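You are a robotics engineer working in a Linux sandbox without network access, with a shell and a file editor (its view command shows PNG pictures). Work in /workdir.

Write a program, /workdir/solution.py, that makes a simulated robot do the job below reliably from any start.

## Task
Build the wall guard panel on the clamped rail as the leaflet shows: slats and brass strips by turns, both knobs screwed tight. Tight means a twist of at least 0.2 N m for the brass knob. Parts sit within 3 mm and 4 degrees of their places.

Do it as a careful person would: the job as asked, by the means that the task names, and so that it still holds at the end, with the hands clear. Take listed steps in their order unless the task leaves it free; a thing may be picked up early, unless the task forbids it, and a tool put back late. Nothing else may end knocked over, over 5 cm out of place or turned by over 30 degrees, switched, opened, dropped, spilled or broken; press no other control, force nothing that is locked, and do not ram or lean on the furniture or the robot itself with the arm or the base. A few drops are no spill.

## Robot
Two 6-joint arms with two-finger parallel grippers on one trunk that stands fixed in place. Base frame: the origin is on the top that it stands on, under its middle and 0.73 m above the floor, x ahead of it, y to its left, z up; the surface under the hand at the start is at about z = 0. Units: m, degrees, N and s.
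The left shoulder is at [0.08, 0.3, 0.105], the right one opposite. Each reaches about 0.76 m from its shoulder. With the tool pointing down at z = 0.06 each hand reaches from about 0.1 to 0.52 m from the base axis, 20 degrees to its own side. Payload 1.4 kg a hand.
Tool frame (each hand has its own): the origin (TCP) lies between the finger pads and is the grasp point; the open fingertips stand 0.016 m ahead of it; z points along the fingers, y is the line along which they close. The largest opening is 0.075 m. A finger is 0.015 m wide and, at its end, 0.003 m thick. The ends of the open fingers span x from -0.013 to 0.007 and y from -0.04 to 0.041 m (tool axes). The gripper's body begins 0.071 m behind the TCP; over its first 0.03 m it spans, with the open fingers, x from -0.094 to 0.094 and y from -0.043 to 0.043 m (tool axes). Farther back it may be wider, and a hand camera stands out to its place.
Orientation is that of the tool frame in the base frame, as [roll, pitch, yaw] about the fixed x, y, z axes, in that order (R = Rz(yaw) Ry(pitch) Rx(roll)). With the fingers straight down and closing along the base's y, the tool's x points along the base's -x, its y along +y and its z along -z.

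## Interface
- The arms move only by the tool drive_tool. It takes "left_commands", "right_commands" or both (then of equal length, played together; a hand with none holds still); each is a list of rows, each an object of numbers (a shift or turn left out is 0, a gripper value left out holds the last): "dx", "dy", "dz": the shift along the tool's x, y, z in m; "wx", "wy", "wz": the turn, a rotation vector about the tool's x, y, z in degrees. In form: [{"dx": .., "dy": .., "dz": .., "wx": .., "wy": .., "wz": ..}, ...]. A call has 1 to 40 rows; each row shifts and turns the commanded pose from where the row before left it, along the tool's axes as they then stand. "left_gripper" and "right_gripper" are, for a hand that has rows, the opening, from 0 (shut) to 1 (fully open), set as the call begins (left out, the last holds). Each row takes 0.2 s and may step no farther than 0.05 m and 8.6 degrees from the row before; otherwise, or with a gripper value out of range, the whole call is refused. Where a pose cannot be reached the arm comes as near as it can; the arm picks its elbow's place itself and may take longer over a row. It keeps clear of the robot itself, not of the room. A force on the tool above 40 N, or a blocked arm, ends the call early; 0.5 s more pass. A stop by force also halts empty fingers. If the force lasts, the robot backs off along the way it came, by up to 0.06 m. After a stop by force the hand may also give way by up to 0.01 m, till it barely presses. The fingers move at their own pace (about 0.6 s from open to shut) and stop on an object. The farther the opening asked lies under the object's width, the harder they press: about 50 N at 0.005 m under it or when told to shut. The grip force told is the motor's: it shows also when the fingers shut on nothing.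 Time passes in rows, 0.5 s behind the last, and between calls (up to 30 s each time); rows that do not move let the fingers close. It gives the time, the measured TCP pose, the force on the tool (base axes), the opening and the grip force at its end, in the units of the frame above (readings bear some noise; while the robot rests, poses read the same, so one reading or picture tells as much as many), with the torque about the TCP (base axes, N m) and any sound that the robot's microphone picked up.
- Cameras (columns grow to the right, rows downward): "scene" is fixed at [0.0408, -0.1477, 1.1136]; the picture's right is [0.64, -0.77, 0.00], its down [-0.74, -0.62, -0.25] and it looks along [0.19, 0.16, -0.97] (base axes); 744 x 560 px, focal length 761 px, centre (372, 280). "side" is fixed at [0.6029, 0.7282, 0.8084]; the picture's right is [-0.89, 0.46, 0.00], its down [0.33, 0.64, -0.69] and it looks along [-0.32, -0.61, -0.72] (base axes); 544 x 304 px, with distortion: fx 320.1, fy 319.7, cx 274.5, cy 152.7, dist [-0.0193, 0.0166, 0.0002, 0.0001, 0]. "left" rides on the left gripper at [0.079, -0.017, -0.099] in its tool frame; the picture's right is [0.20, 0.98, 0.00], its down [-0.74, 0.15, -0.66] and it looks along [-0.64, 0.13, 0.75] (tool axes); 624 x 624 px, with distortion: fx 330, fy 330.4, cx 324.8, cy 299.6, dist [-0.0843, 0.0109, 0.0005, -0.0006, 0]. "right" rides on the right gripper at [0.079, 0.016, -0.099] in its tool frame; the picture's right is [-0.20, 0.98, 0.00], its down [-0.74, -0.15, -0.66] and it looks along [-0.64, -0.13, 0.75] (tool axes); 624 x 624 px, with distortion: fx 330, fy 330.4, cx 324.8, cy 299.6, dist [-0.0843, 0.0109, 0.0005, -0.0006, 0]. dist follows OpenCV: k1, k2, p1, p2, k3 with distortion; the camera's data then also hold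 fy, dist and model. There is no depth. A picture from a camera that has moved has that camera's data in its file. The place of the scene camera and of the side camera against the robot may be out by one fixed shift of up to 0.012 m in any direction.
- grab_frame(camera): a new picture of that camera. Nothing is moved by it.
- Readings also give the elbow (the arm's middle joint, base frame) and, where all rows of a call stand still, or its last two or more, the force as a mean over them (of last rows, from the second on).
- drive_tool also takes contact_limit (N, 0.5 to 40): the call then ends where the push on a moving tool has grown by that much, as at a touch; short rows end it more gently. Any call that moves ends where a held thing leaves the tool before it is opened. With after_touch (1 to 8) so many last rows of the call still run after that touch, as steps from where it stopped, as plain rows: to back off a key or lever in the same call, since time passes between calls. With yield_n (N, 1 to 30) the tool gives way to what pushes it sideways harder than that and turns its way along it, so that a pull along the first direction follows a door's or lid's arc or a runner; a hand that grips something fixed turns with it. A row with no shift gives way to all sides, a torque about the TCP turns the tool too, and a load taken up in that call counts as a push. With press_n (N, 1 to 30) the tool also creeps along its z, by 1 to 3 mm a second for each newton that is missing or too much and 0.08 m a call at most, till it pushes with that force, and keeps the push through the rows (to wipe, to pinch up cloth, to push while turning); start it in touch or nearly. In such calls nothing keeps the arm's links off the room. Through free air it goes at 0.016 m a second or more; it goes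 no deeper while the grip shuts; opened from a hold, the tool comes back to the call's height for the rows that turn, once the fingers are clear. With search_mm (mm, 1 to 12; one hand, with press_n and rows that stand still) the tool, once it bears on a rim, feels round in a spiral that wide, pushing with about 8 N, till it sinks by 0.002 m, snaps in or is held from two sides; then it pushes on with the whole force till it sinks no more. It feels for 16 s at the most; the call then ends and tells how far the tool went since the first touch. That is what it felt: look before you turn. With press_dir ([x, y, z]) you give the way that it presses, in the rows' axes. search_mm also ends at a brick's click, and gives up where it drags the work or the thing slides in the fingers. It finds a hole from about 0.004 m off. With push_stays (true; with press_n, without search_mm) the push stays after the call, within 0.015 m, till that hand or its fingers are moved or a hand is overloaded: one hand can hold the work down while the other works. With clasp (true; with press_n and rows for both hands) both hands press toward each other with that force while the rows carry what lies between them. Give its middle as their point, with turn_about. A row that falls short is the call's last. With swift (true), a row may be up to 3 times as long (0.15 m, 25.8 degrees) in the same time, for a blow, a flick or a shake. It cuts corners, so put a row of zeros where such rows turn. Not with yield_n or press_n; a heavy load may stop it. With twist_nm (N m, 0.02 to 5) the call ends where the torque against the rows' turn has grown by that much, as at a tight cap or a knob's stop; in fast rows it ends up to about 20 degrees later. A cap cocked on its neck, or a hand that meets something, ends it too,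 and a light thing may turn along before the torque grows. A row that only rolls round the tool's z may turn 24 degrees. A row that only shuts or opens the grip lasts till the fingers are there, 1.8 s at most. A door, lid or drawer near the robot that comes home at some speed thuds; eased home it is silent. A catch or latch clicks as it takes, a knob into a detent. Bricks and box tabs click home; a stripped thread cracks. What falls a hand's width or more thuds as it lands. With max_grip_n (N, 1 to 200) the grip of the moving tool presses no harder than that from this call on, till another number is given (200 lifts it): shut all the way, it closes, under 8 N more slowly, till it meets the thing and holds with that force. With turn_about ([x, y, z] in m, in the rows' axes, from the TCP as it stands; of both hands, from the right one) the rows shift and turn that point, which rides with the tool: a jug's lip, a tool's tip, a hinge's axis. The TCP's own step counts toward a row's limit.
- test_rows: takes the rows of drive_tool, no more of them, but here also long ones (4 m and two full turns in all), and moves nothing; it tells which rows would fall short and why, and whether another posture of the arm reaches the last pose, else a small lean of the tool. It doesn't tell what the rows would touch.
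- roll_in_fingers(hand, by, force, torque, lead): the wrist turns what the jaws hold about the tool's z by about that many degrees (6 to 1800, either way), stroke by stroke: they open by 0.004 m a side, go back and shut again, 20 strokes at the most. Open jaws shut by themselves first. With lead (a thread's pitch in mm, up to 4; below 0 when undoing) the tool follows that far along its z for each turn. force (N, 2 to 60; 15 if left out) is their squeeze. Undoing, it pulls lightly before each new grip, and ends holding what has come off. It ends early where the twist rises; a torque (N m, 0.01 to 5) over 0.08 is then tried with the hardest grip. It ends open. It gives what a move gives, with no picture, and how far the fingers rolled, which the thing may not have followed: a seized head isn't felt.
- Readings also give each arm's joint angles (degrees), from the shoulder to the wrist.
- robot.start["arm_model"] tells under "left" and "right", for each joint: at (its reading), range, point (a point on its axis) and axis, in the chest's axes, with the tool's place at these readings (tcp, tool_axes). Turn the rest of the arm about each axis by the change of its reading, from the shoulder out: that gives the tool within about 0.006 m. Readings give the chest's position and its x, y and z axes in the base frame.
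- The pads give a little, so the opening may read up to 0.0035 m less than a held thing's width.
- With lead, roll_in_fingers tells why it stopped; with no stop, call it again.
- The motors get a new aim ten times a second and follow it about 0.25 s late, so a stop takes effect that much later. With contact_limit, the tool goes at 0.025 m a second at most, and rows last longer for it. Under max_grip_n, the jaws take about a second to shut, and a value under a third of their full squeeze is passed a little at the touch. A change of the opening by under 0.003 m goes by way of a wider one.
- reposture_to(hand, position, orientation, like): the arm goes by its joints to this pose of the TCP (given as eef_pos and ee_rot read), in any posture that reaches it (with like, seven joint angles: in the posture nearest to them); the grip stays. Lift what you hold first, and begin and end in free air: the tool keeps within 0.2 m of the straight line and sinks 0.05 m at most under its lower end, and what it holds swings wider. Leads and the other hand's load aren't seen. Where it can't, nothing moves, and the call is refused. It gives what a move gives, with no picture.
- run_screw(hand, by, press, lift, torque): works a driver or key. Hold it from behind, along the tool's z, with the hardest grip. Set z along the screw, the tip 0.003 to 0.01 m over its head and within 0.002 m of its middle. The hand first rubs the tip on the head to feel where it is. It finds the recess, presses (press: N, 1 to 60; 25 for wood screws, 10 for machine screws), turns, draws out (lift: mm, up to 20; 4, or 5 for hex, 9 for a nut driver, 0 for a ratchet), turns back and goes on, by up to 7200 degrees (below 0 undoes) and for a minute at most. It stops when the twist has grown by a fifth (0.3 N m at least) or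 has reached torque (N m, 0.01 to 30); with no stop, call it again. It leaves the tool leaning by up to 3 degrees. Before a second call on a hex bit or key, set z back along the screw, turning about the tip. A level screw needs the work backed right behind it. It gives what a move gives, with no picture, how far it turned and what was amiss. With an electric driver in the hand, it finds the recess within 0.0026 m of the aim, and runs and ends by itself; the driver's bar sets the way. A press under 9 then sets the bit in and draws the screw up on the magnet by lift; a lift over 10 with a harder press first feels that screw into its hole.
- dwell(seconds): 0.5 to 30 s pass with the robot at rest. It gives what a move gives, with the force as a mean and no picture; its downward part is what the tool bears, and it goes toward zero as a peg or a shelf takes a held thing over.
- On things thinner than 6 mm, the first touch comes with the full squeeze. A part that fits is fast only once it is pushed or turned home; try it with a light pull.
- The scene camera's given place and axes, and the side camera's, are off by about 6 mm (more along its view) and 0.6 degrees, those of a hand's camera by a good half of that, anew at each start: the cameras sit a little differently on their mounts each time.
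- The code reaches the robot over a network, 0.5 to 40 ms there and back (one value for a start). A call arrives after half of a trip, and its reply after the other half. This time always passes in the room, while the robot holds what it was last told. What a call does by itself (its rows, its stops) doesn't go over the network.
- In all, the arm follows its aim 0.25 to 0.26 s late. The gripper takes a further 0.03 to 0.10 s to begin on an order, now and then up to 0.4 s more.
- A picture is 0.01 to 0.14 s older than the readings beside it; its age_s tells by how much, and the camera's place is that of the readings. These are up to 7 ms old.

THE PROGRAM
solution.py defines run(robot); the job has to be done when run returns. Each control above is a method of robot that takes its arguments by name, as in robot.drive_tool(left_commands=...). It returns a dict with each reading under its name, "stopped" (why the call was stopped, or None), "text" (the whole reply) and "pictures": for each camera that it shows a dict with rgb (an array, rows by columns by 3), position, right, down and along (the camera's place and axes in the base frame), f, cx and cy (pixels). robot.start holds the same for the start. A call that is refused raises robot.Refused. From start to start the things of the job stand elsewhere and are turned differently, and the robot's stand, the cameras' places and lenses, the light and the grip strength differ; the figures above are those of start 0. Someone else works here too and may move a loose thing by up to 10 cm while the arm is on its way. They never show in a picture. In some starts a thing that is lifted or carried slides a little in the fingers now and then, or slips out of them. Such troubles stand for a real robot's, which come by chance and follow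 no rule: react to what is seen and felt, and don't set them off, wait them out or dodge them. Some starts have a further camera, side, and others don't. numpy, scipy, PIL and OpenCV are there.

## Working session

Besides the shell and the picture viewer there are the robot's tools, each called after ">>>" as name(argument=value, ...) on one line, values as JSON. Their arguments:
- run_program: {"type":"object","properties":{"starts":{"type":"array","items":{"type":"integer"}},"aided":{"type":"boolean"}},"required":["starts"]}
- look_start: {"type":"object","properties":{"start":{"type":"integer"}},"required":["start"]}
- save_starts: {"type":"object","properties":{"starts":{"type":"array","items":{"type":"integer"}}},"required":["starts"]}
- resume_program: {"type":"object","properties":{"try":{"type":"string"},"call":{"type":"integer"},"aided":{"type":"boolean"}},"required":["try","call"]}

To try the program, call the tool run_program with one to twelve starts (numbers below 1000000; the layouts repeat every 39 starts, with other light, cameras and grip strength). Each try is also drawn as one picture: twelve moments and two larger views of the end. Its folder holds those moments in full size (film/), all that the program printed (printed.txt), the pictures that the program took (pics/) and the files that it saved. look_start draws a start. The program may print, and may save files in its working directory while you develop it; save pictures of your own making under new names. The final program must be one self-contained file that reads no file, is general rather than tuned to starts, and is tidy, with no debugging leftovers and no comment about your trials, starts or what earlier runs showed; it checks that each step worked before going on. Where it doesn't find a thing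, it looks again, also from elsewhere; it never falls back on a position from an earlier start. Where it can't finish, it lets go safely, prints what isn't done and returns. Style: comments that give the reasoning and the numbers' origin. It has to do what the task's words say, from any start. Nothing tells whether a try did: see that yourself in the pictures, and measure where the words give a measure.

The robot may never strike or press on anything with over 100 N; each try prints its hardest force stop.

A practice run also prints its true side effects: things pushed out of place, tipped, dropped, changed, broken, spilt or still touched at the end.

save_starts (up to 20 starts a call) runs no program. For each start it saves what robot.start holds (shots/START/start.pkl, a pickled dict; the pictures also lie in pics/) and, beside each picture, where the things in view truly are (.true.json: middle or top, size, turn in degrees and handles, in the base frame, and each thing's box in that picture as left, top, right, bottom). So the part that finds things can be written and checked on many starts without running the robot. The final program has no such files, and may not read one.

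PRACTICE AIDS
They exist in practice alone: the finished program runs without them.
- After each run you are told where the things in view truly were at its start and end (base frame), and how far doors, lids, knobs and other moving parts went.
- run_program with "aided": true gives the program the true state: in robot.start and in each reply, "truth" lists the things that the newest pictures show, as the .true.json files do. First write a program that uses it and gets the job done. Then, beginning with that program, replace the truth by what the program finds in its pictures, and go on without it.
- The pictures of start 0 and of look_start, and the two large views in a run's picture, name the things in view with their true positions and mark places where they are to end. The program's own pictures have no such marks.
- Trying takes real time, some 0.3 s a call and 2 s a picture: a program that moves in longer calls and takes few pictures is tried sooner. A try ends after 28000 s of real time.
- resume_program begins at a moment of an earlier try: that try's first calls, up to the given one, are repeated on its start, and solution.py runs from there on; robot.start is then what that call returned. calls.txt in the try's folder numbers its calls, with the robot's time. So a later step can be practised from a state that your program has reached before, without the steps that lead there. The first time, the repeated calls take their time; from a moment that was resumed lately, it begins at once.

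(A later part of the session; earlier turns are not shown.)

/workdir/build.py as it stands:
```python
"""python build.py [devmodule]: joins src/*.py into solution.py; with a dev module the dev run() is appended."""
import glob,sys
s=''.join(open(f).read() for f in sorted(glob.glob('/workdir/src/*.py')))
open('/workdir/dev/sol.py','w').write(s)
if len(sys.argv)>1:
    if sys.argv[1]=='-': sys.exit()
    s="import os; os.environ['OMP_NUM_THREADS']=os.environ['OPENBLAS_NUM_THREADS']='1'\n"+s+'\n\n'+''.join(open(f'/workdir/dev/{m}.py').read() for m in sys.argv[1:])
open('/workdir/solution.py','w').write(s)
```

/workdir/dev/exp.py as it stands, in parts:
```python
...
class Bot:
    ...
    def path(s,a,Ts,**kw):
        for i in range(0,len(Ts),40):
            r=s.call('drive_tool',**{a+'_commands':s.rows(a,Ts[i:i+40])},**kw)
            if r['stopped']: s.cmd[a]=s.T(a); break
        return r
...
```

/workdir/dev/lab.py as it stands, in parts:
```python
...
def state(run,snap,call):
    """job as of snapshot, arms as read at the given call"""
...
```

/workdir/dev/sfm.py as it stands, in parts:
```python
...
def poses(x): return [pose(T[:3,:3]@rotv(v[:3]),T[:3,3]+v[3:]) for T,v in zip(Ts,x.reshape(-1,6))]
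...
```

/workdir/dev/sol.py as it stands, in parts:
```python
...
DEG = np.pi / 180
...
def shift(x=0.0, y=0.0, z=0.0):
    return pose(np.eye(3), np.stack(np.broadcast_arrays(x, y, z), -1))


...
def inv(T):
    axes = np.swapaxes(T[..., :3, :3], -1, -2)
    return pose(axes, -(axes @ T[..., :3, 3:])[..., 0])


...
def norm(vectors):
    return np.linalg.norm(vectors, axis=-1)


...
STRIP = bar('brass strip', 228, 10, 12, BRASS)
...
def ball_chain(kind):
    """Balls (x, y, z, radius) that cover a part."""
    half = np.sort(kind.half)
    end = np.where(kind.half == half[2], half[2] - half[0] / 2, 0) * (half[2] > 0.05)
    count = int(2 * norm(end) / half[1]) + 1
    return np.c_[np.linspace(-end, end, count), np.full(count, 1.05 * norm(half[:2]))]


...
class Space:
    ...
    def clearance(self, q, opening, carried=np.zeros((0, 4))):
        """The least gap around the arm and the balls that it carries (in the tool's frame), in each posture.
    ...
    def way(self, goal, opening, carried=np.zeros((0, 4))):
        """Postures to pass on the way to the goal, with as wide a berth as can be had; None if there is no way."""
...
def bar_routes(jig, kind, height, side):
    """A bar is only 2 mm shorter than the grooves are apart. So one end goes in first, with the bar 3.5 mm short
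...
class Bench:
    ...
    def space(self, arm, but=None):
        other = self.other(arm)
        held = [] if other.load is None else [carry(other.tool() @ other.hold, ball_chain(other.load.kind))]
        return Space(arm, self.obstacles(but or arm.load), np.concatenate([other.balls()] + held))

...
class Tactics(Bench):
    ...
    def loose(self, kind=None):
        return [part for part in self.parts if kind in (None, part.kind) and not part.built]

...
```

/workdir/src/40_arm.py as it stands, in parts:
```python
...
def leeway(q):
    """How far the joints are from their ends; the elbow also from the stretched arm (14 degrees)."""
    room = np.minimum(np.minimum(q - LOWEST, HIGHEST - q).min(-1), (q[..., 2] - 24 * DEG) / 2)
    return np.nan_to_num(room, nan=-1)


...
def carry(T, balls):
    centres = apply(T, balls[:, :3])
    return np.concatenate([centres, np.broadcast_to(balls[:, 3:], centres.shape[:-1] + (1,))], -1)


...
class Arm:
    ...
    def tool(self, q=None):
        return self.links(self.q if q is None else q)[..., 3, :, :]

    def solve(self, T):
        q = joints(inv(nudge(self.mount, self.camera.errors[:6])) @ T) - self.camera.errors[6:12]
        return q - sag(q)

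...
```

View /workdir/tmp/a.png

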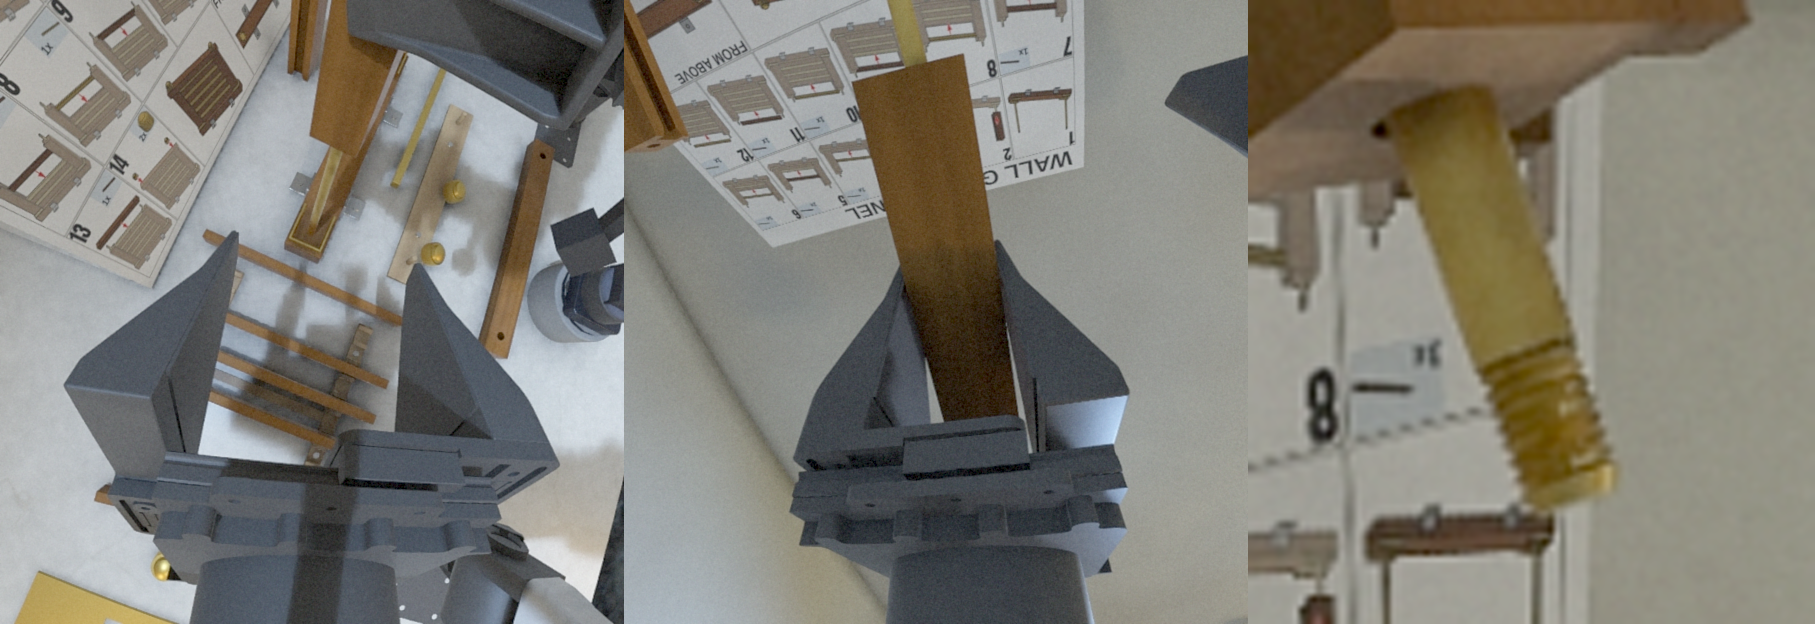

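```bash
cd /workdir && grep -v SNAP runs/012_start24/notes.txt | cut -c1-150 | sed -n '/ slat /,$p' | grep -v "lined\|entry" | head -70; cat > tmp/q5.py <<'EOF'
import sys; sys.path.insert(0,'/workdir/dev')
from lab import *
job,log=state('012_start19',412,424); a=job.arms[1]; J=job.jig.T[:3,3]
p=min(job.loose(STRIP),key=lambda b:norm(b.T[:2,3]-a.tool()[:2,3])); print(p.T,a.q/DEG,job.arms[0].q/DEG)
a.load=p; a.hold=inv(shift(z=-.045)@a.tool())@p.T; print(a.hold)
sp=job.space(a); carried=carry(a.hold,ball_chain(STRIP)); print('start gap',sp.clearance(a.q,a.opening,carried))
for r in bar_routes(job.jig,STRIP,.071,-1):
    q=a.solve(r.poses[0]@inv(a.hold))
    if leeway(q)>0:
        print(q/DEG,sp.clearance(q,a.opening,carried),sp.clearance(q,a.opening))
        for _ in range(3): t=time.time(); w=sp.way(q,a.opening,carried); print(None if w is None else len(w),time.time()-t)
EOF
python build.py -; python tmp/q5.py
```

```text
  55  159s take  slat [ -1. 168.   4.] l6.7(t0/0 u40 w18 fall0) 0.95 [ 0.   0.1 -0.   0.4 -0.5  0.1] l0.8
  59  167s grip  l w17.0 g54 F[ 0.2 -0.6  0.3]
  65  180s load  l w17.0 g54 F[0.8 0.5 0.7] 0.89 [ 0.5 -0.2 -0.  -0.4 -1.1 -0.5] l1.1 r1.5 s0.7
  70  190s set   [ 0.  -0.1 -0.   0.3  1.2  0.5] l w17.0 g54 F[-1.4  0.  -0.5]
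  74  194s seat  l w27.8 g0 F[-0.5  0.3 -0.7] 0.95 [-0.1  0.1 -0.   0.9  0.5 -0.3] l0.8 r1.5
  81  223s take  stile [71.  5. 75.] l1.0(t66/66 u5 w36 fall0) 0.95 [ 0.1  0.3 -0.1  0.1  0.2  0. ] l2.5
  84  229s grip  l w35.4 g54 F[0.1 1.5 0.3]
  91  245s load  l w35.4 g54 F[ 0.6  0.9 -1.8] 0.88 [ 0.3  0.2  0.3  2.2  0.8 -0.1] l0.6 r0.4 s1.8
 100  257s load  l w35.4 g54 F[ 0.  -0.5 -0.4] 0.87 [-0.  -0.1 -0.1 -0.6 -0.5 -0.2] l0.5 r0.2 s2.1
 100  257s in    [-0.3 -0.4  2.1]
 102  262s down  [ 0.3 -0.1  0.   0.1 -0.8 -0.1] l w35.8 g8 F[-0.2 -0.2 -0.3]
 103  264s down  [ 0.1 -0.2  0.2  0.4 -0.5 -0.3] l w35.8 g8 F[-0.1 -0.6 -0.8]
 104  267s down  [-0.1 -0.3  0.2  0.6 -0.7  1.7] l w35.8 g8 F[-0.1 -1.7 -0.2]
 105  269s down  [-0.5 -0.5  0.2  0.8 -0.6  4.1] l w35.8 g8 F[-0.5 -0.7 -0.7]
 106  272s down  [-0.6 -0.5 -0.   0.5 -0.9  5.7] l w35.8 g9 F[ 0.6 -1.3  0.3]
 107  275s down  [-0.6 -0.6  0.1  0.7 -1.1  5.7] l w35.8 g8 F[-0.2 -0.8  0.8]
 108  277s down  [-0.6 -0.7 -0.   0.6 -1.1  7. ] l w35.8 g8 F[ 0.7 -0.6  0.7]
 109  279s down  [-0.1 -0.4 -0.   0.3 -0.8  2.3] l w35.8 g8 F[-0.4 -0.1 -1.6]
 110  280s down  [-0.1 -0.4  0.2  0.6 -0.6  2.3] l w35.8 g9 F[ 0.6  0.3 -0.5]
 111  281s down  [-0.1 -0.4  0.1  0.6 -0.6  2.3] l w35.8 g8 F[ 0.3  0.4 -1.7]
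 112  282s down  [-0.1 -0.4  0.1  0.8 -0.6  2.2] l w35.8 g8 F[-0.6 -0.7 -1. ]
 113  283s down  [-0.1 -0.4  0.1  0.8 -0.6  2.1] l w35.8 g8 F[ 0.1 -2.2 -0.2]
 114  284s down  [-0.1 -0.4  0.1  0.8 -0.6  2.1] l w35.8 g8 F[ 0.8 -1.1 -0.6]
 115  286s down  [-0.1 -0.4  0.1  0.8 -0.6  2.1] l w35.8 g8 F[-0.8 -1.4 -0.1]
 119  289s seat  l w45.9 g0 F[-0.5  1.  -1.1] 0.95 [-0.   0.3  0.  -0.3  0.7  0.6] l1.5 r0.6
 127  318s take  stile [-272.   41.   76.] r2.3(t66/66 u2 w36 fall0) 0.95 [ 0.   0.2 -0.7  0.4  0.2  0.1] r1.1
 137  336s grip  r w35.4 g54 F[1.2 0.1 3. ]
 145  356s load  r w35.4 g54 F[-0.3  2.   0.5] 0.96 [ 0.   0.   0.3  2.7 -0.3 -1. ] r2.1 l1.2 s3.8
 154  365s load  r w35.4 g54 F[-0.2 -0.5 -1.1] 0.96 [-0.  -0.1  0.  -0.4  0.3  1. ] r1.6 l1.2 s3.7
 165  383s load  r w35.4 g55 F[-0.2  1.2 -0.7] 0.95 [ 0.  -0.   0.1 -0.7  0.2 -0.3] r1.2 l0.9 s3.5
 165  383s in    [-0.2 -1.2  2.2]
 167  387s down  [ 1.  -0.4  0.1 -0.5  0.1 -0.9] r w35.8 g8 F[ 0.3  2.5 -0.1]
 168  390s down  [ 1.8 -0.5  0.  -0.3  0.4  3.6] r w35.8 g8 F[0.8 2.1 0. ]
 169  393s down  [ 2.2 -1.2  0.1  0.1  0.7 10.7] r w35.8 g8 F[1.3 2.1 0.2]
 170  395s down  [ 1.4 -1.2  0.2 -0.   0.8  8.3] r w35.8 g8 F[1.6 1.8 1. ]
 171  398s down  [ 1.9 -1.2  0.5  0.6  1.4 10.3] r w36.0 g8 F[ 0.  -0.3 -0.7]
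 172  401s down  [ 1.5 -1.   0.5 -0.5  1.3  9.1] r w36.0 g8 F[1.3 2.1 0.7]
 173  404s down  [ 1.2 -0.9  0.3 -0.2  1.   7.7] r w35.8 g8 F[1.7 2.5 0.3]
 174  406s down  [ 1.2 -0.7  0.3 -0.   1.   7.6] r w35.8 g8 F[1.4 1.3 0.5]
 175  408s down  [ 1.1 -0.7  0.4 -0.   1.   5.4] r w35.8 g8 F[ 0.8  0.4 -1. ]
 176  410s down  [ 1.  -0.4  0.5 -0.3  1.2  4.2] r w35.8 g8 F[ 1.   1.1 -0.8]
 177  412s down  [ 0.9 -0.1  0.6 -0.3  1.1  2.2] r w35.8 g8 F[ 1.5  1.  -1.5]
 178  414s down  [ 0.9 -0.1  0.6  0.   0.9  2.3] r w35.8 g8 F[ 0.1  2.1 -0.4]
 179  416s down  [ 0.9 -0.1  0.6  0.   0.9  2.3] r w35.8 g8 F[0.7 1.9 0. ]
 180  418s down  [ 0.9 -0.1  0.5 -0.2  1.   2.1] r w35.8 g8 F[ 1.5  1.4 -1.4]
 184  423s seat  r w45.9 g0 F[0.4 0.2 0.2] 0.90 [-0.1  0.5  0.2 -0.6 -1.1  0.8] r1.0 l0.3
 189  441s take  slat [-22. 244.  15.] l2.7(t24/24 u41 w10 fall3) 0.92 [ 0.   0.1 -0.3 -0.1 -0.4  0.1] l1.2
 192  448s grip  l w9.1 g54 F[-0.2 -0.3  0.5]
 199  462s load  l w9.0 g54 F[ 0.3  0.  -0.5] 0.95 [ 0.1 -0.7  0.  -0.6 -1.6  0.7] l0.9 r0.8 s2.9
 204  466s load  l w9.0 g54 F[ 0.5 -0.1 -0.2] 0.96 [ 0.1 -0.1 -0.  -0.1 -0.4  0.1] l1.1 r0.8 s3.4
 218  484s load  l w9.0 g54 F[-0.4 -0.7 -0.3] 0.94 [-0.1  0.1  0.2  0.7  0.8  0. ] l0.6 r0.8 s2.6
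 218  484s in    [ 0.1 -1.9  0.4  1.1 -1.9  5.3]
 222  488s load  l w9.0 g54 F[-0.1  1.1 -1.1] 0.96 [ 0.1 -0.  -0.2 -0.6 -0.4 -0.1] l0.9 r0.9 s2.9
 233  502s load  l w9.0 g53 F[ 2.1 -0.9  0.3] 0.94 [-0.1  0.1  0.2  0.5  0.3  0.2] l0.6 r0.8 s2.4
 233  502s in    [-0.4 -1.9 -1.5 -0.1 -1.8  2.7]
 234  506s down  [-0.3  0.   0.  -0.5 -0.4 -0.7] l w9.0 g54 F[ 0.9 -0.5  0.1]
 235  508s down  [-0.4 -0.1 -0.1 -0.4 -1.2 -0.9] l w9.0 g54 F[0.9 0.1 1. ]
 236  511s down  [-0.5 -0.2  0.   0.5 -0.5  1.7] l w9.0 g54 F[-1.5  1.1 -0.1]
 237  514s down  [-0.5 -0.3 -0.  -0.5 -0.8  1.9] l w9.0 g54 F[-0.5  0.5  0.9]
 238  517s down  [-0.4 -0.2  0.  -0.4 -0.9  1.4] l w9.0 g54 F[ 1.3 -0.7  0.6]
 242  522s seat  l w20.0 g0 F[-1.1  0.7 -0.4] 0.85 [-0.3 -0.5 -0.   0.1 -0.3  0.1] l0.5 r0.9
 246  535s take  brass strip [ -21. -318.   12.] r4.2(t3/90 u0 w12 fall18) 0.82 [ 0.  -0.   0.1  0.7 -0.1 -0. ] r1.1
 249  541s grip  r w9.1 g54 F[ 0.  -0.1  1.1]
 256  557s load  r w9.1 g54 F[0.4 0.3 0.4] 0.76 [ 0.4  0.2  0.7  1.6 -2.3  0.1] r1.5 l1.7 s1.0
 263  563s load  r w9.1 g54 F[ 0.  -0.4 -0.5] 0.75 [ 0.   0.3 -0.  -0.2  0.2 -0.2] r1.6 l1.6 s0.8
 273  578s load  r w9.1 g54 F[ 0.5 -0.7  0.4] 0.76 [-0.1  0.1  0.3 -0.8  1.5  0.7] r0.7 l1.6 s0.6
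 273  578s in    [ 1.9  2.   1.3 -1.7  1.9  0.7]
 274  581s down  [ 0.8 -1.   0.6  0.8  1.6 29.1] r w9.1 g54 F[-0.7 -1.9 10.3]
 275  585s down  [ 0.8 -1.1  0.6  0.4  2.2 29.9] r w9.1 g54 F[-0.9 -1.9 12.3]
 276  588s down  [ 0.9 -1.1  0.3  0.9  2.4 30.2] r w9.1 g54 F[-1.3 -1.5 10.3]
[[-1.    0.    0.    0.3 ]
 [ 0.    0.08  1.   -0.34]
 [ 0.    1.   -0.08  0.01]
 [ 0.    0.    0.    1.  ]] [ -6.07   5.82 111.66  58.93   5.19  -5.28] [-33.52  32.21  52.97  83.3   23.25  34.67]
[[ 1.    0.    0.01  0.02]
 [-0.01 -0.    1.   -0.  ]
 [ 0.   -1.   -0.    0.01]
 [ 0.    0.    0.    1.  ]]
start gap 0.03
[ 75.85   4.6  139.92 -55.95  76.25 -83.02] 0.0014651195580928505 0.03
3 2.850240468978882
3 1.767080545425415
4 1.8711493015289307
[ 67.   -22.75 163.49 -52.58  67.17  96.4 ] 0.0014587977654741957 0.03
None 3.5648093223571777
None 2.458815813064575
None 2.979706287384033
```

```bash
cd /workdir && wc -l src/*.py dev/*.py && cat src/10_base.py src/20_shapes.py
```

```text
    96 src/10_base.py
   174 src/20_shapes.py
   286 src/30_vision.py
   182 src/35_search.py
   245 src/40_arm.py
   103 src/50_space.py
   280 src/55_plan.py
   147 src/60_bench.py
    63 src/65_choose.py
   164 src/70_job.py
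    22 dev/e1.py
    39 dev/e2.py
    49 dev/exp.py
   138 dev/geo.py
    74 dev/kin.py
   105 dev/lab.py
    23 dev/m1.py
    79 dev/m2.py
    24 dev/m3.py
    29 dev/m4.py
    25 dev/m5.py
    48 dev/note.py
    20 dev/rec.py
    51 dev/sfm.py
  1740 dev/sol.py
    22 dev/vis0.py
    30 dev/x1.py
    12 dev/x2.py
    13 dev/x3.py
     4 dev/y1.py
  4287 total
"""Builds the wall guard panel on the clamped rail, in the leaflet's order: two stiles, slats and
brass strips by turns, the top rail, two knobs.

The fits are about a millimetre, while the arms' readings are off by millimetres and degrees. So
the program first calibrates arms and cameras on the clamped rail, finds the loose parts, and then
measures each part once more before it is taken, in the hand before it goes in, and in its place.
All measuring is one operation: shapes of known size are aligned with the edges in the pictures.

Units are m, rad, N and s. A pose is a 4 x 4 matrix; a small change of pose is a rotation vector
about the pose's own origin followed by a shift, both in the base's axes.
"""
import cv2
import numpy as np
from scipy import linalg, ndimage, sparse
from scipy.spatial import ConvexHull
from scipy.spatial.distance import cdist
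from scipy.spatial.transform import Rotation

MM = 0.001
DEG = np.pi / 180
RANDOM = np.random.default_rng(0)


class Setback(Exception):
    """A step did not work out; the text says how."""


# ---------------------------------------------------------------------------------------- poses

def pose(axes, origin):
    """Pose(s) from rotation matrices and positions."""
    axes, origin = np.asarray(axes, float), np.asarray(origin, float)
    result = np.zeros(np.broadcast_shapes(axes.shape[:-2], origin.shape[:-1]) + (4, 4))
    result[..., :3, :3], result[..., :3, 3], result[..., 3, 3] = axes, origin, 1
    return result


def shift(x=0.0, y=0.0, z=0.0):
    return pose(np.eye(3), np.stack(np.broadcast_arrays(x, y, z), -1))


def spin(axis, angle):
    """Turn(s) about 'x', 'y' or 'z'."""
    i, j = {'x': (1, 2), 'y': (2, 0), 'z': (0, 1)}[axis]
    result = np.tile(np.eye(4), np.shape(angle) + (1, 1))
    result[..., i, i] = result[..., j, j] = np.cos(angle)
    result[..., j, i] = np.sin(angle)
    result[..., i, j] = -np.sin(angle)
    return result


def inv(T):
    axes = np.swapaxes(T[..., :3, :3], -1, -2)
    return pose(axes, -(axes @ T[..., :3, 3:])[..., 0])


def apply(T, points):
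    """Points (n, 3) carried by pose(s) T."""
    return points @ np.swapaxes(T[..., :3, :3], -1, -2) + T[..., None, :3, 3]


def nudge(T, change):
    change = np.asarray(change, float)
    return pose(Rotation.from_rotvec(change[..., :3]).as_matrix() @ T[..., :3, :3],
                T[..., :3, 3] + change[..., 3:])


def offset(T, start):
    """The change that leads from start to T."""
    turned = T[..., :3, :3] @ np.swapaxes(start[..., :3, :3], -1, -2)
    return np.concatenate([Rotation.from_matrix(turned).as_rotvec(), T[..., :3, 3] - start[..., :3, 3]], -1)


def between(start, end, step=5 * MM, angle=2 * DEG):
    """Poses on the straight way, the start left out."""
    change = offset(end, start)
    count = int(np.ceil(max(norm(change[3:]) / step, norm(change[:3]) / angle, 1)))
    return nudge(start, np.outer(np.arange(1, count + 1) / count, change))


def norm(vectors):
    return np.linalg.norm(vectors, axis=-1)


def unit(vectors):
    return vectors / norm(vectors)[..., None]


def grid(*axes):
    """All combinations of the values, one to a row."""
    return np.stack(np.meshgrid(*axes, indexing='ij'), -1).reshape(-1, len(axes))


def spread(turn, move):
    """Covariance of a change of pose from its standard deviations (one for all axes, or three)."""
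    return np.diag(np.r_[np.broadcast_to(turn, 3), np.broadcast_to(move, 3)] ** 2)


# --------------------------------------------------------------------------------------- shapes
# Sizes are those of the kit and its jig, measured from calibrated close-ups, and are given in mm.

PLAIN, TEAK, BRASS, TAN, HOLE, PAPER = range(6)
WARMTH = np.array([0, 2, 2, 1, 2, 0])       # how far each is from the table's grey towards orange


class Hull:
    """A convex piece of a shape."""

    def __init__(self, corners, material):
        hull = ConvexHull(np.asarray(corners) * MM)
        self.corners, self.material = hull.points[hull.vertices], material
        self.planes = hull.equations[np.unique(hull.equations.round(6) + 0.0, axis=0, return_index=True)[1]]
        on = np.abs(self.corners @ self.planes[:, :3].T + self.planes[:, 3]) < 1e-6
        i, j = np.nonzero(np.triu(on.astype(int) @ on.T >= 2, 1))
        self.edges = np.stack([self.corners[i], self.corners[j]], 1)

    def hit(self, origin, rays):
        """Where the rays enter (inf for a miss) and the normal there."""
        slope = rays @ self.planes[:, :3].T
        slope = np.where(np.abs(slope) < 1e-12, 1e-12, slope)
        reach = -(self.planes[:, :3] @ origin + self.planes[:, 3]) / slope
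        entries = np.where(slope < 0, reach, -np.inf)
        entry, leave = entries.max(1), np.where(slope > 0, reach, np.inf).min(1)
        return np.where((entry < leave) & (entry > 0), entry, np.inf), self.planes[entries.argmax(1), :3]

    def outline(self, origin):
        return self.edges


def block(x, y, z, material):
    return Hull(grid(x, y, z), material)


class Round:
    """An upright cylinder as a piece of a shape."""

    def __init__(self, x, y, radius, z, material):
        self.centre, self.radius, self.z = np.array([x, y]) * MM, radius * MM, np.array(z) * MM
        self.material = material
        self.corners = grid([x - radius, x + radius], [y - radius, y + radius], z) * MM
        # The rims as 16 chords, drawn 1.3 % wider so that on average they lie on the circle.
        ring = self.around(np.linspace(0, 2 * np.pi, 17), 1.013)
        self.rims = np.concatenate([np.stack([ring[:-1, k], ring[1:, k]], 1) for k in (0, 1)])

    def around(self, angles, scale=1.0):
        """Lines along the side, at these angles."""
        xy = self.centre + scale * self.radius * np.c_[np.cos(angles), np.sin(angles)]
        return np.stack([np.c_[xy, np.full(len(xy), z)] for z in self.z], 1)

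    def hit(self, origin, rays):
        start = origin[:2] - self.centre
        a, b = (rays[:, :2] ** 2).sum(1) + 1e-12, rays[:, :2] @ start
        root = np.sqrt(np.maximum(b * b - a * (start @ start - self.radius ** 2), 0))
        rise = np.where(np.abs(rays[:, 2]) < 1e-9, 1e-9, rays[:, 2])
        caps = (self.z - origin[2]) / rise[:, None]
        side, cap = (-b - root) / a, caps.min(1)
        entry = np.maximum(side, cap)
        normal = np.where((cap > side)[:, None], np.outer(-np.sign(rise), [0, 0, 1]),
                          np.c_[(start + side[:, None] * rays[:, :2]) / self.radius, 0 * rise])
        return np.where((entry < np.minimum((root - b) / a, caps.max(1))) & (entry > 0), entry, np.inf), normal

    def outline(self, origin):
        start = origin[:2] - self.centre
        if norm(start) < 1.05 * self.radius:
            return self.rims
        angles = np.arctan2(start[1], start[0]) + np.array([-1, 1]) * np.arccos(self.radius / norm(start))
        return np.concatenate([self.rims, self.around(angles)])


def box_distance(points, box):
    """Distance from a box that is given by its three ranges; negative inside."""
    beyond = np.maximum(box[..., 0] - points, points - box[..., 1])
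    return norm(np.maximum(beyond, 0)) + np.minimum(beyond.max(-1), 0)


class Kind:
    """A shape: the pieces that cameras see, and the boxes that the arms keep clear of."""

    def __init__(self, name, pieces, boxes=None):
        self.name, self.pieces, self.material = name, pieces, pieces[0].material
        corners = np.concatenate([piece.corners for piece in pieces])
        self.corners = grid(*zip(corners.min(0), corners.max(0)))
        self.boxes = np.array(boxes) * MM if boxes else np.stack([corners.min(0), corners.max(0)], 1)[None]
        self.box_corners = np.array([grid(*box) for box in self.boxes])
        self.half = self.boxes[0, :, 1]


class Body:
    """A thing in the room. A part counts as built in once it has been seen in its place."""

    def __init__(self, kind, T):
        self.kind, self.T, self.built, self.staged = kind, T, False, False

    def distance(self, points):
        local = apply(inv(self.T), points)
        return np.min([box_distance(local, box) for box in self.kind.boxes], 0)

    def doubt(self, sway, move):
        """Covariance of its pose when, about its own axes, its ends may sway and its middle move by so much."""
        levers = np.maximum(np.roll(self.kind.half, 1), np.roll(self.kind.half, 2))
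        if self.kind.half[0] > 0.1:     # a bar lies on one of its faces, so it is not free to roll
            levers[0] = levers[1]
        axes = linalg.block_diag(self.T[:3, :3], self.T[:3, :3])
        return axes @ spread(sway / levers, move) @ axes.T


def stile_pieces():
    """The groove, 8 deep and 11 wide, faces +x and is flared to 18 at both ends; the bore is 3 off centre."""
    cheeks = [Hull([[x, side * y, end * z] for x in (10, 17.8) for end in (1, -1)
                    for y, z in ((13.8, 75.8), (9, 75.8), (5.5, 70))], TEAK) for side in (1, -1)]
    bore = [Round(-3, 0, 4.7, (end * 75.8, end * 75.85), HOLE) for end in (1, -1)]
    return [block((-17.8, 10), (-13.8, 13.8), (-75.8, 75.8), TEAK)] + cheeks + bore


def jig_kind():
    """The clamped rail (along y, its middle on the table at the origin) and all that is fixed around it.
    What stands on the table seems to begin 1 mm above it, where its shadow ends."""
    pieces = [block((-20.6, 20.6), (-149.6, 149.6), (1, 22.2), TEAK), block((-133.4, -97.7), (-130, 130), (1, 5.6), TAN)]
    boxes = [((-21, 21), (-150, 150), (0, 22)), ((-133, -97), (-130, 130), (0, 6))]
    for side in (1, -1):
        def across(near, far):
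            return sorted((side * near, side * far))

        pieces += [Round(0, side * 128, 3.5, (22, 203), BRASS), block((-17, 17), across(144, 146.5), (22, 33), BRASS)]
        boxes += [((-4, 4), across(124, 132), (0, 204)),                # rod
                  ((-18, 18), across(104, 147), (0, 34)),               # socket
                  ((-45, 45), across(58, 82), (0, 3)),                  # clamps
                  ((-24, 24), across(58, 82), (0, 18)),
                  ((-119, -111), across(101, 109), (0, 24))]            # peg of the holder
        for other in (1, -1):
            rack = (other * 75 - 28.4, other * 75 - 11.8), across(192.5, 368.5)
            pieces += [block((other * 15, other * 16.5), across(104.3, 144), (22, 33.3), BRASS),
                       block((other * 23.4, other * 44), across(58, 82), (2.2, 2.5), PLAIN),
                       block(*rack, (1.6, 4.9), TAN)]
            boxes.append(rack + ((0, 13),))
    return Kind('clamped rail', pieces, boxes)


def bar(name, length, width, height, material, *holes):
    """Rounded corners make a bar look 0.3 mm slimmer on each side than it is."""
    half = np.array([length, width, height]) / 2
    return Kind(name, [block(*np.outer(half - 0.3, [-1, 1]), material), *holes], [np.outer(half, [-1, 1])])


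def furniture(name, *boxes):
    return Kind(name, [block(*box, PLAIN) for box in boxes], boxes)


JIG = jig_kind()
TABLE = furniture('table', ((-900, 900), (-900, 1500), (-99, 0)))
# From the rail's middle: the walls to the right and behind, and the things of the job to the left.
ROOM = furniture('room', ((-900, 900), (-900, -486), (0, 1500)), ((375, 900), (-900, 1500), (0, 1500)),
                 ((-110, 30), (468, 540), (0, 24)), ((-250, 340), (535, 1500), (0, 60)), ((140, 340), (640, 1500), (0, 300)))
PANEL = furniture('finished panel', ((-16, 16), (-150, 150), (0, 194)))
LEAFLET = furniture('leaflet', ((0, 60), (-330, 330), (0, 360)))
STILE = Kind('stile', stile_pieces())
SLAT = bar('slat', 228, 10, 18, TEAK)
STRIP = bar('brass strip', 228, 10, 12, BRASS)
RAIL = bar('top rail', 300, 32, 18, TEAK, *[Round(x, 0, 4.7, (end * 8.7, end * 8.75), HOLE)
                                            for x in (128, -128) for end in (1, -1)])
KNOB = Kind('knob', [Round(0, 0, 13, (-10, 4), BRASS), Round(0, 0, 8, (4, 10), BRASS)])
KIT = {STILE: 2, SLAT: 5, STRIP: 5, RAIL: 1, KNOB: 2}


def ball_chain(kind):
    """Balls (x, y, z, radius) that cover a part."""
    half = np.sort(kind.half)
    end = np.where(kind.half == half[2], half[2] - half[0] / 2, 0) * (half[2] > 0.05)
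    count = int(2 * norm(end) / half[1]) + 1
    return np.c_[np.linspace(-end, end, count), np.full(count, 1.05 * norm(half[:2]))]
```

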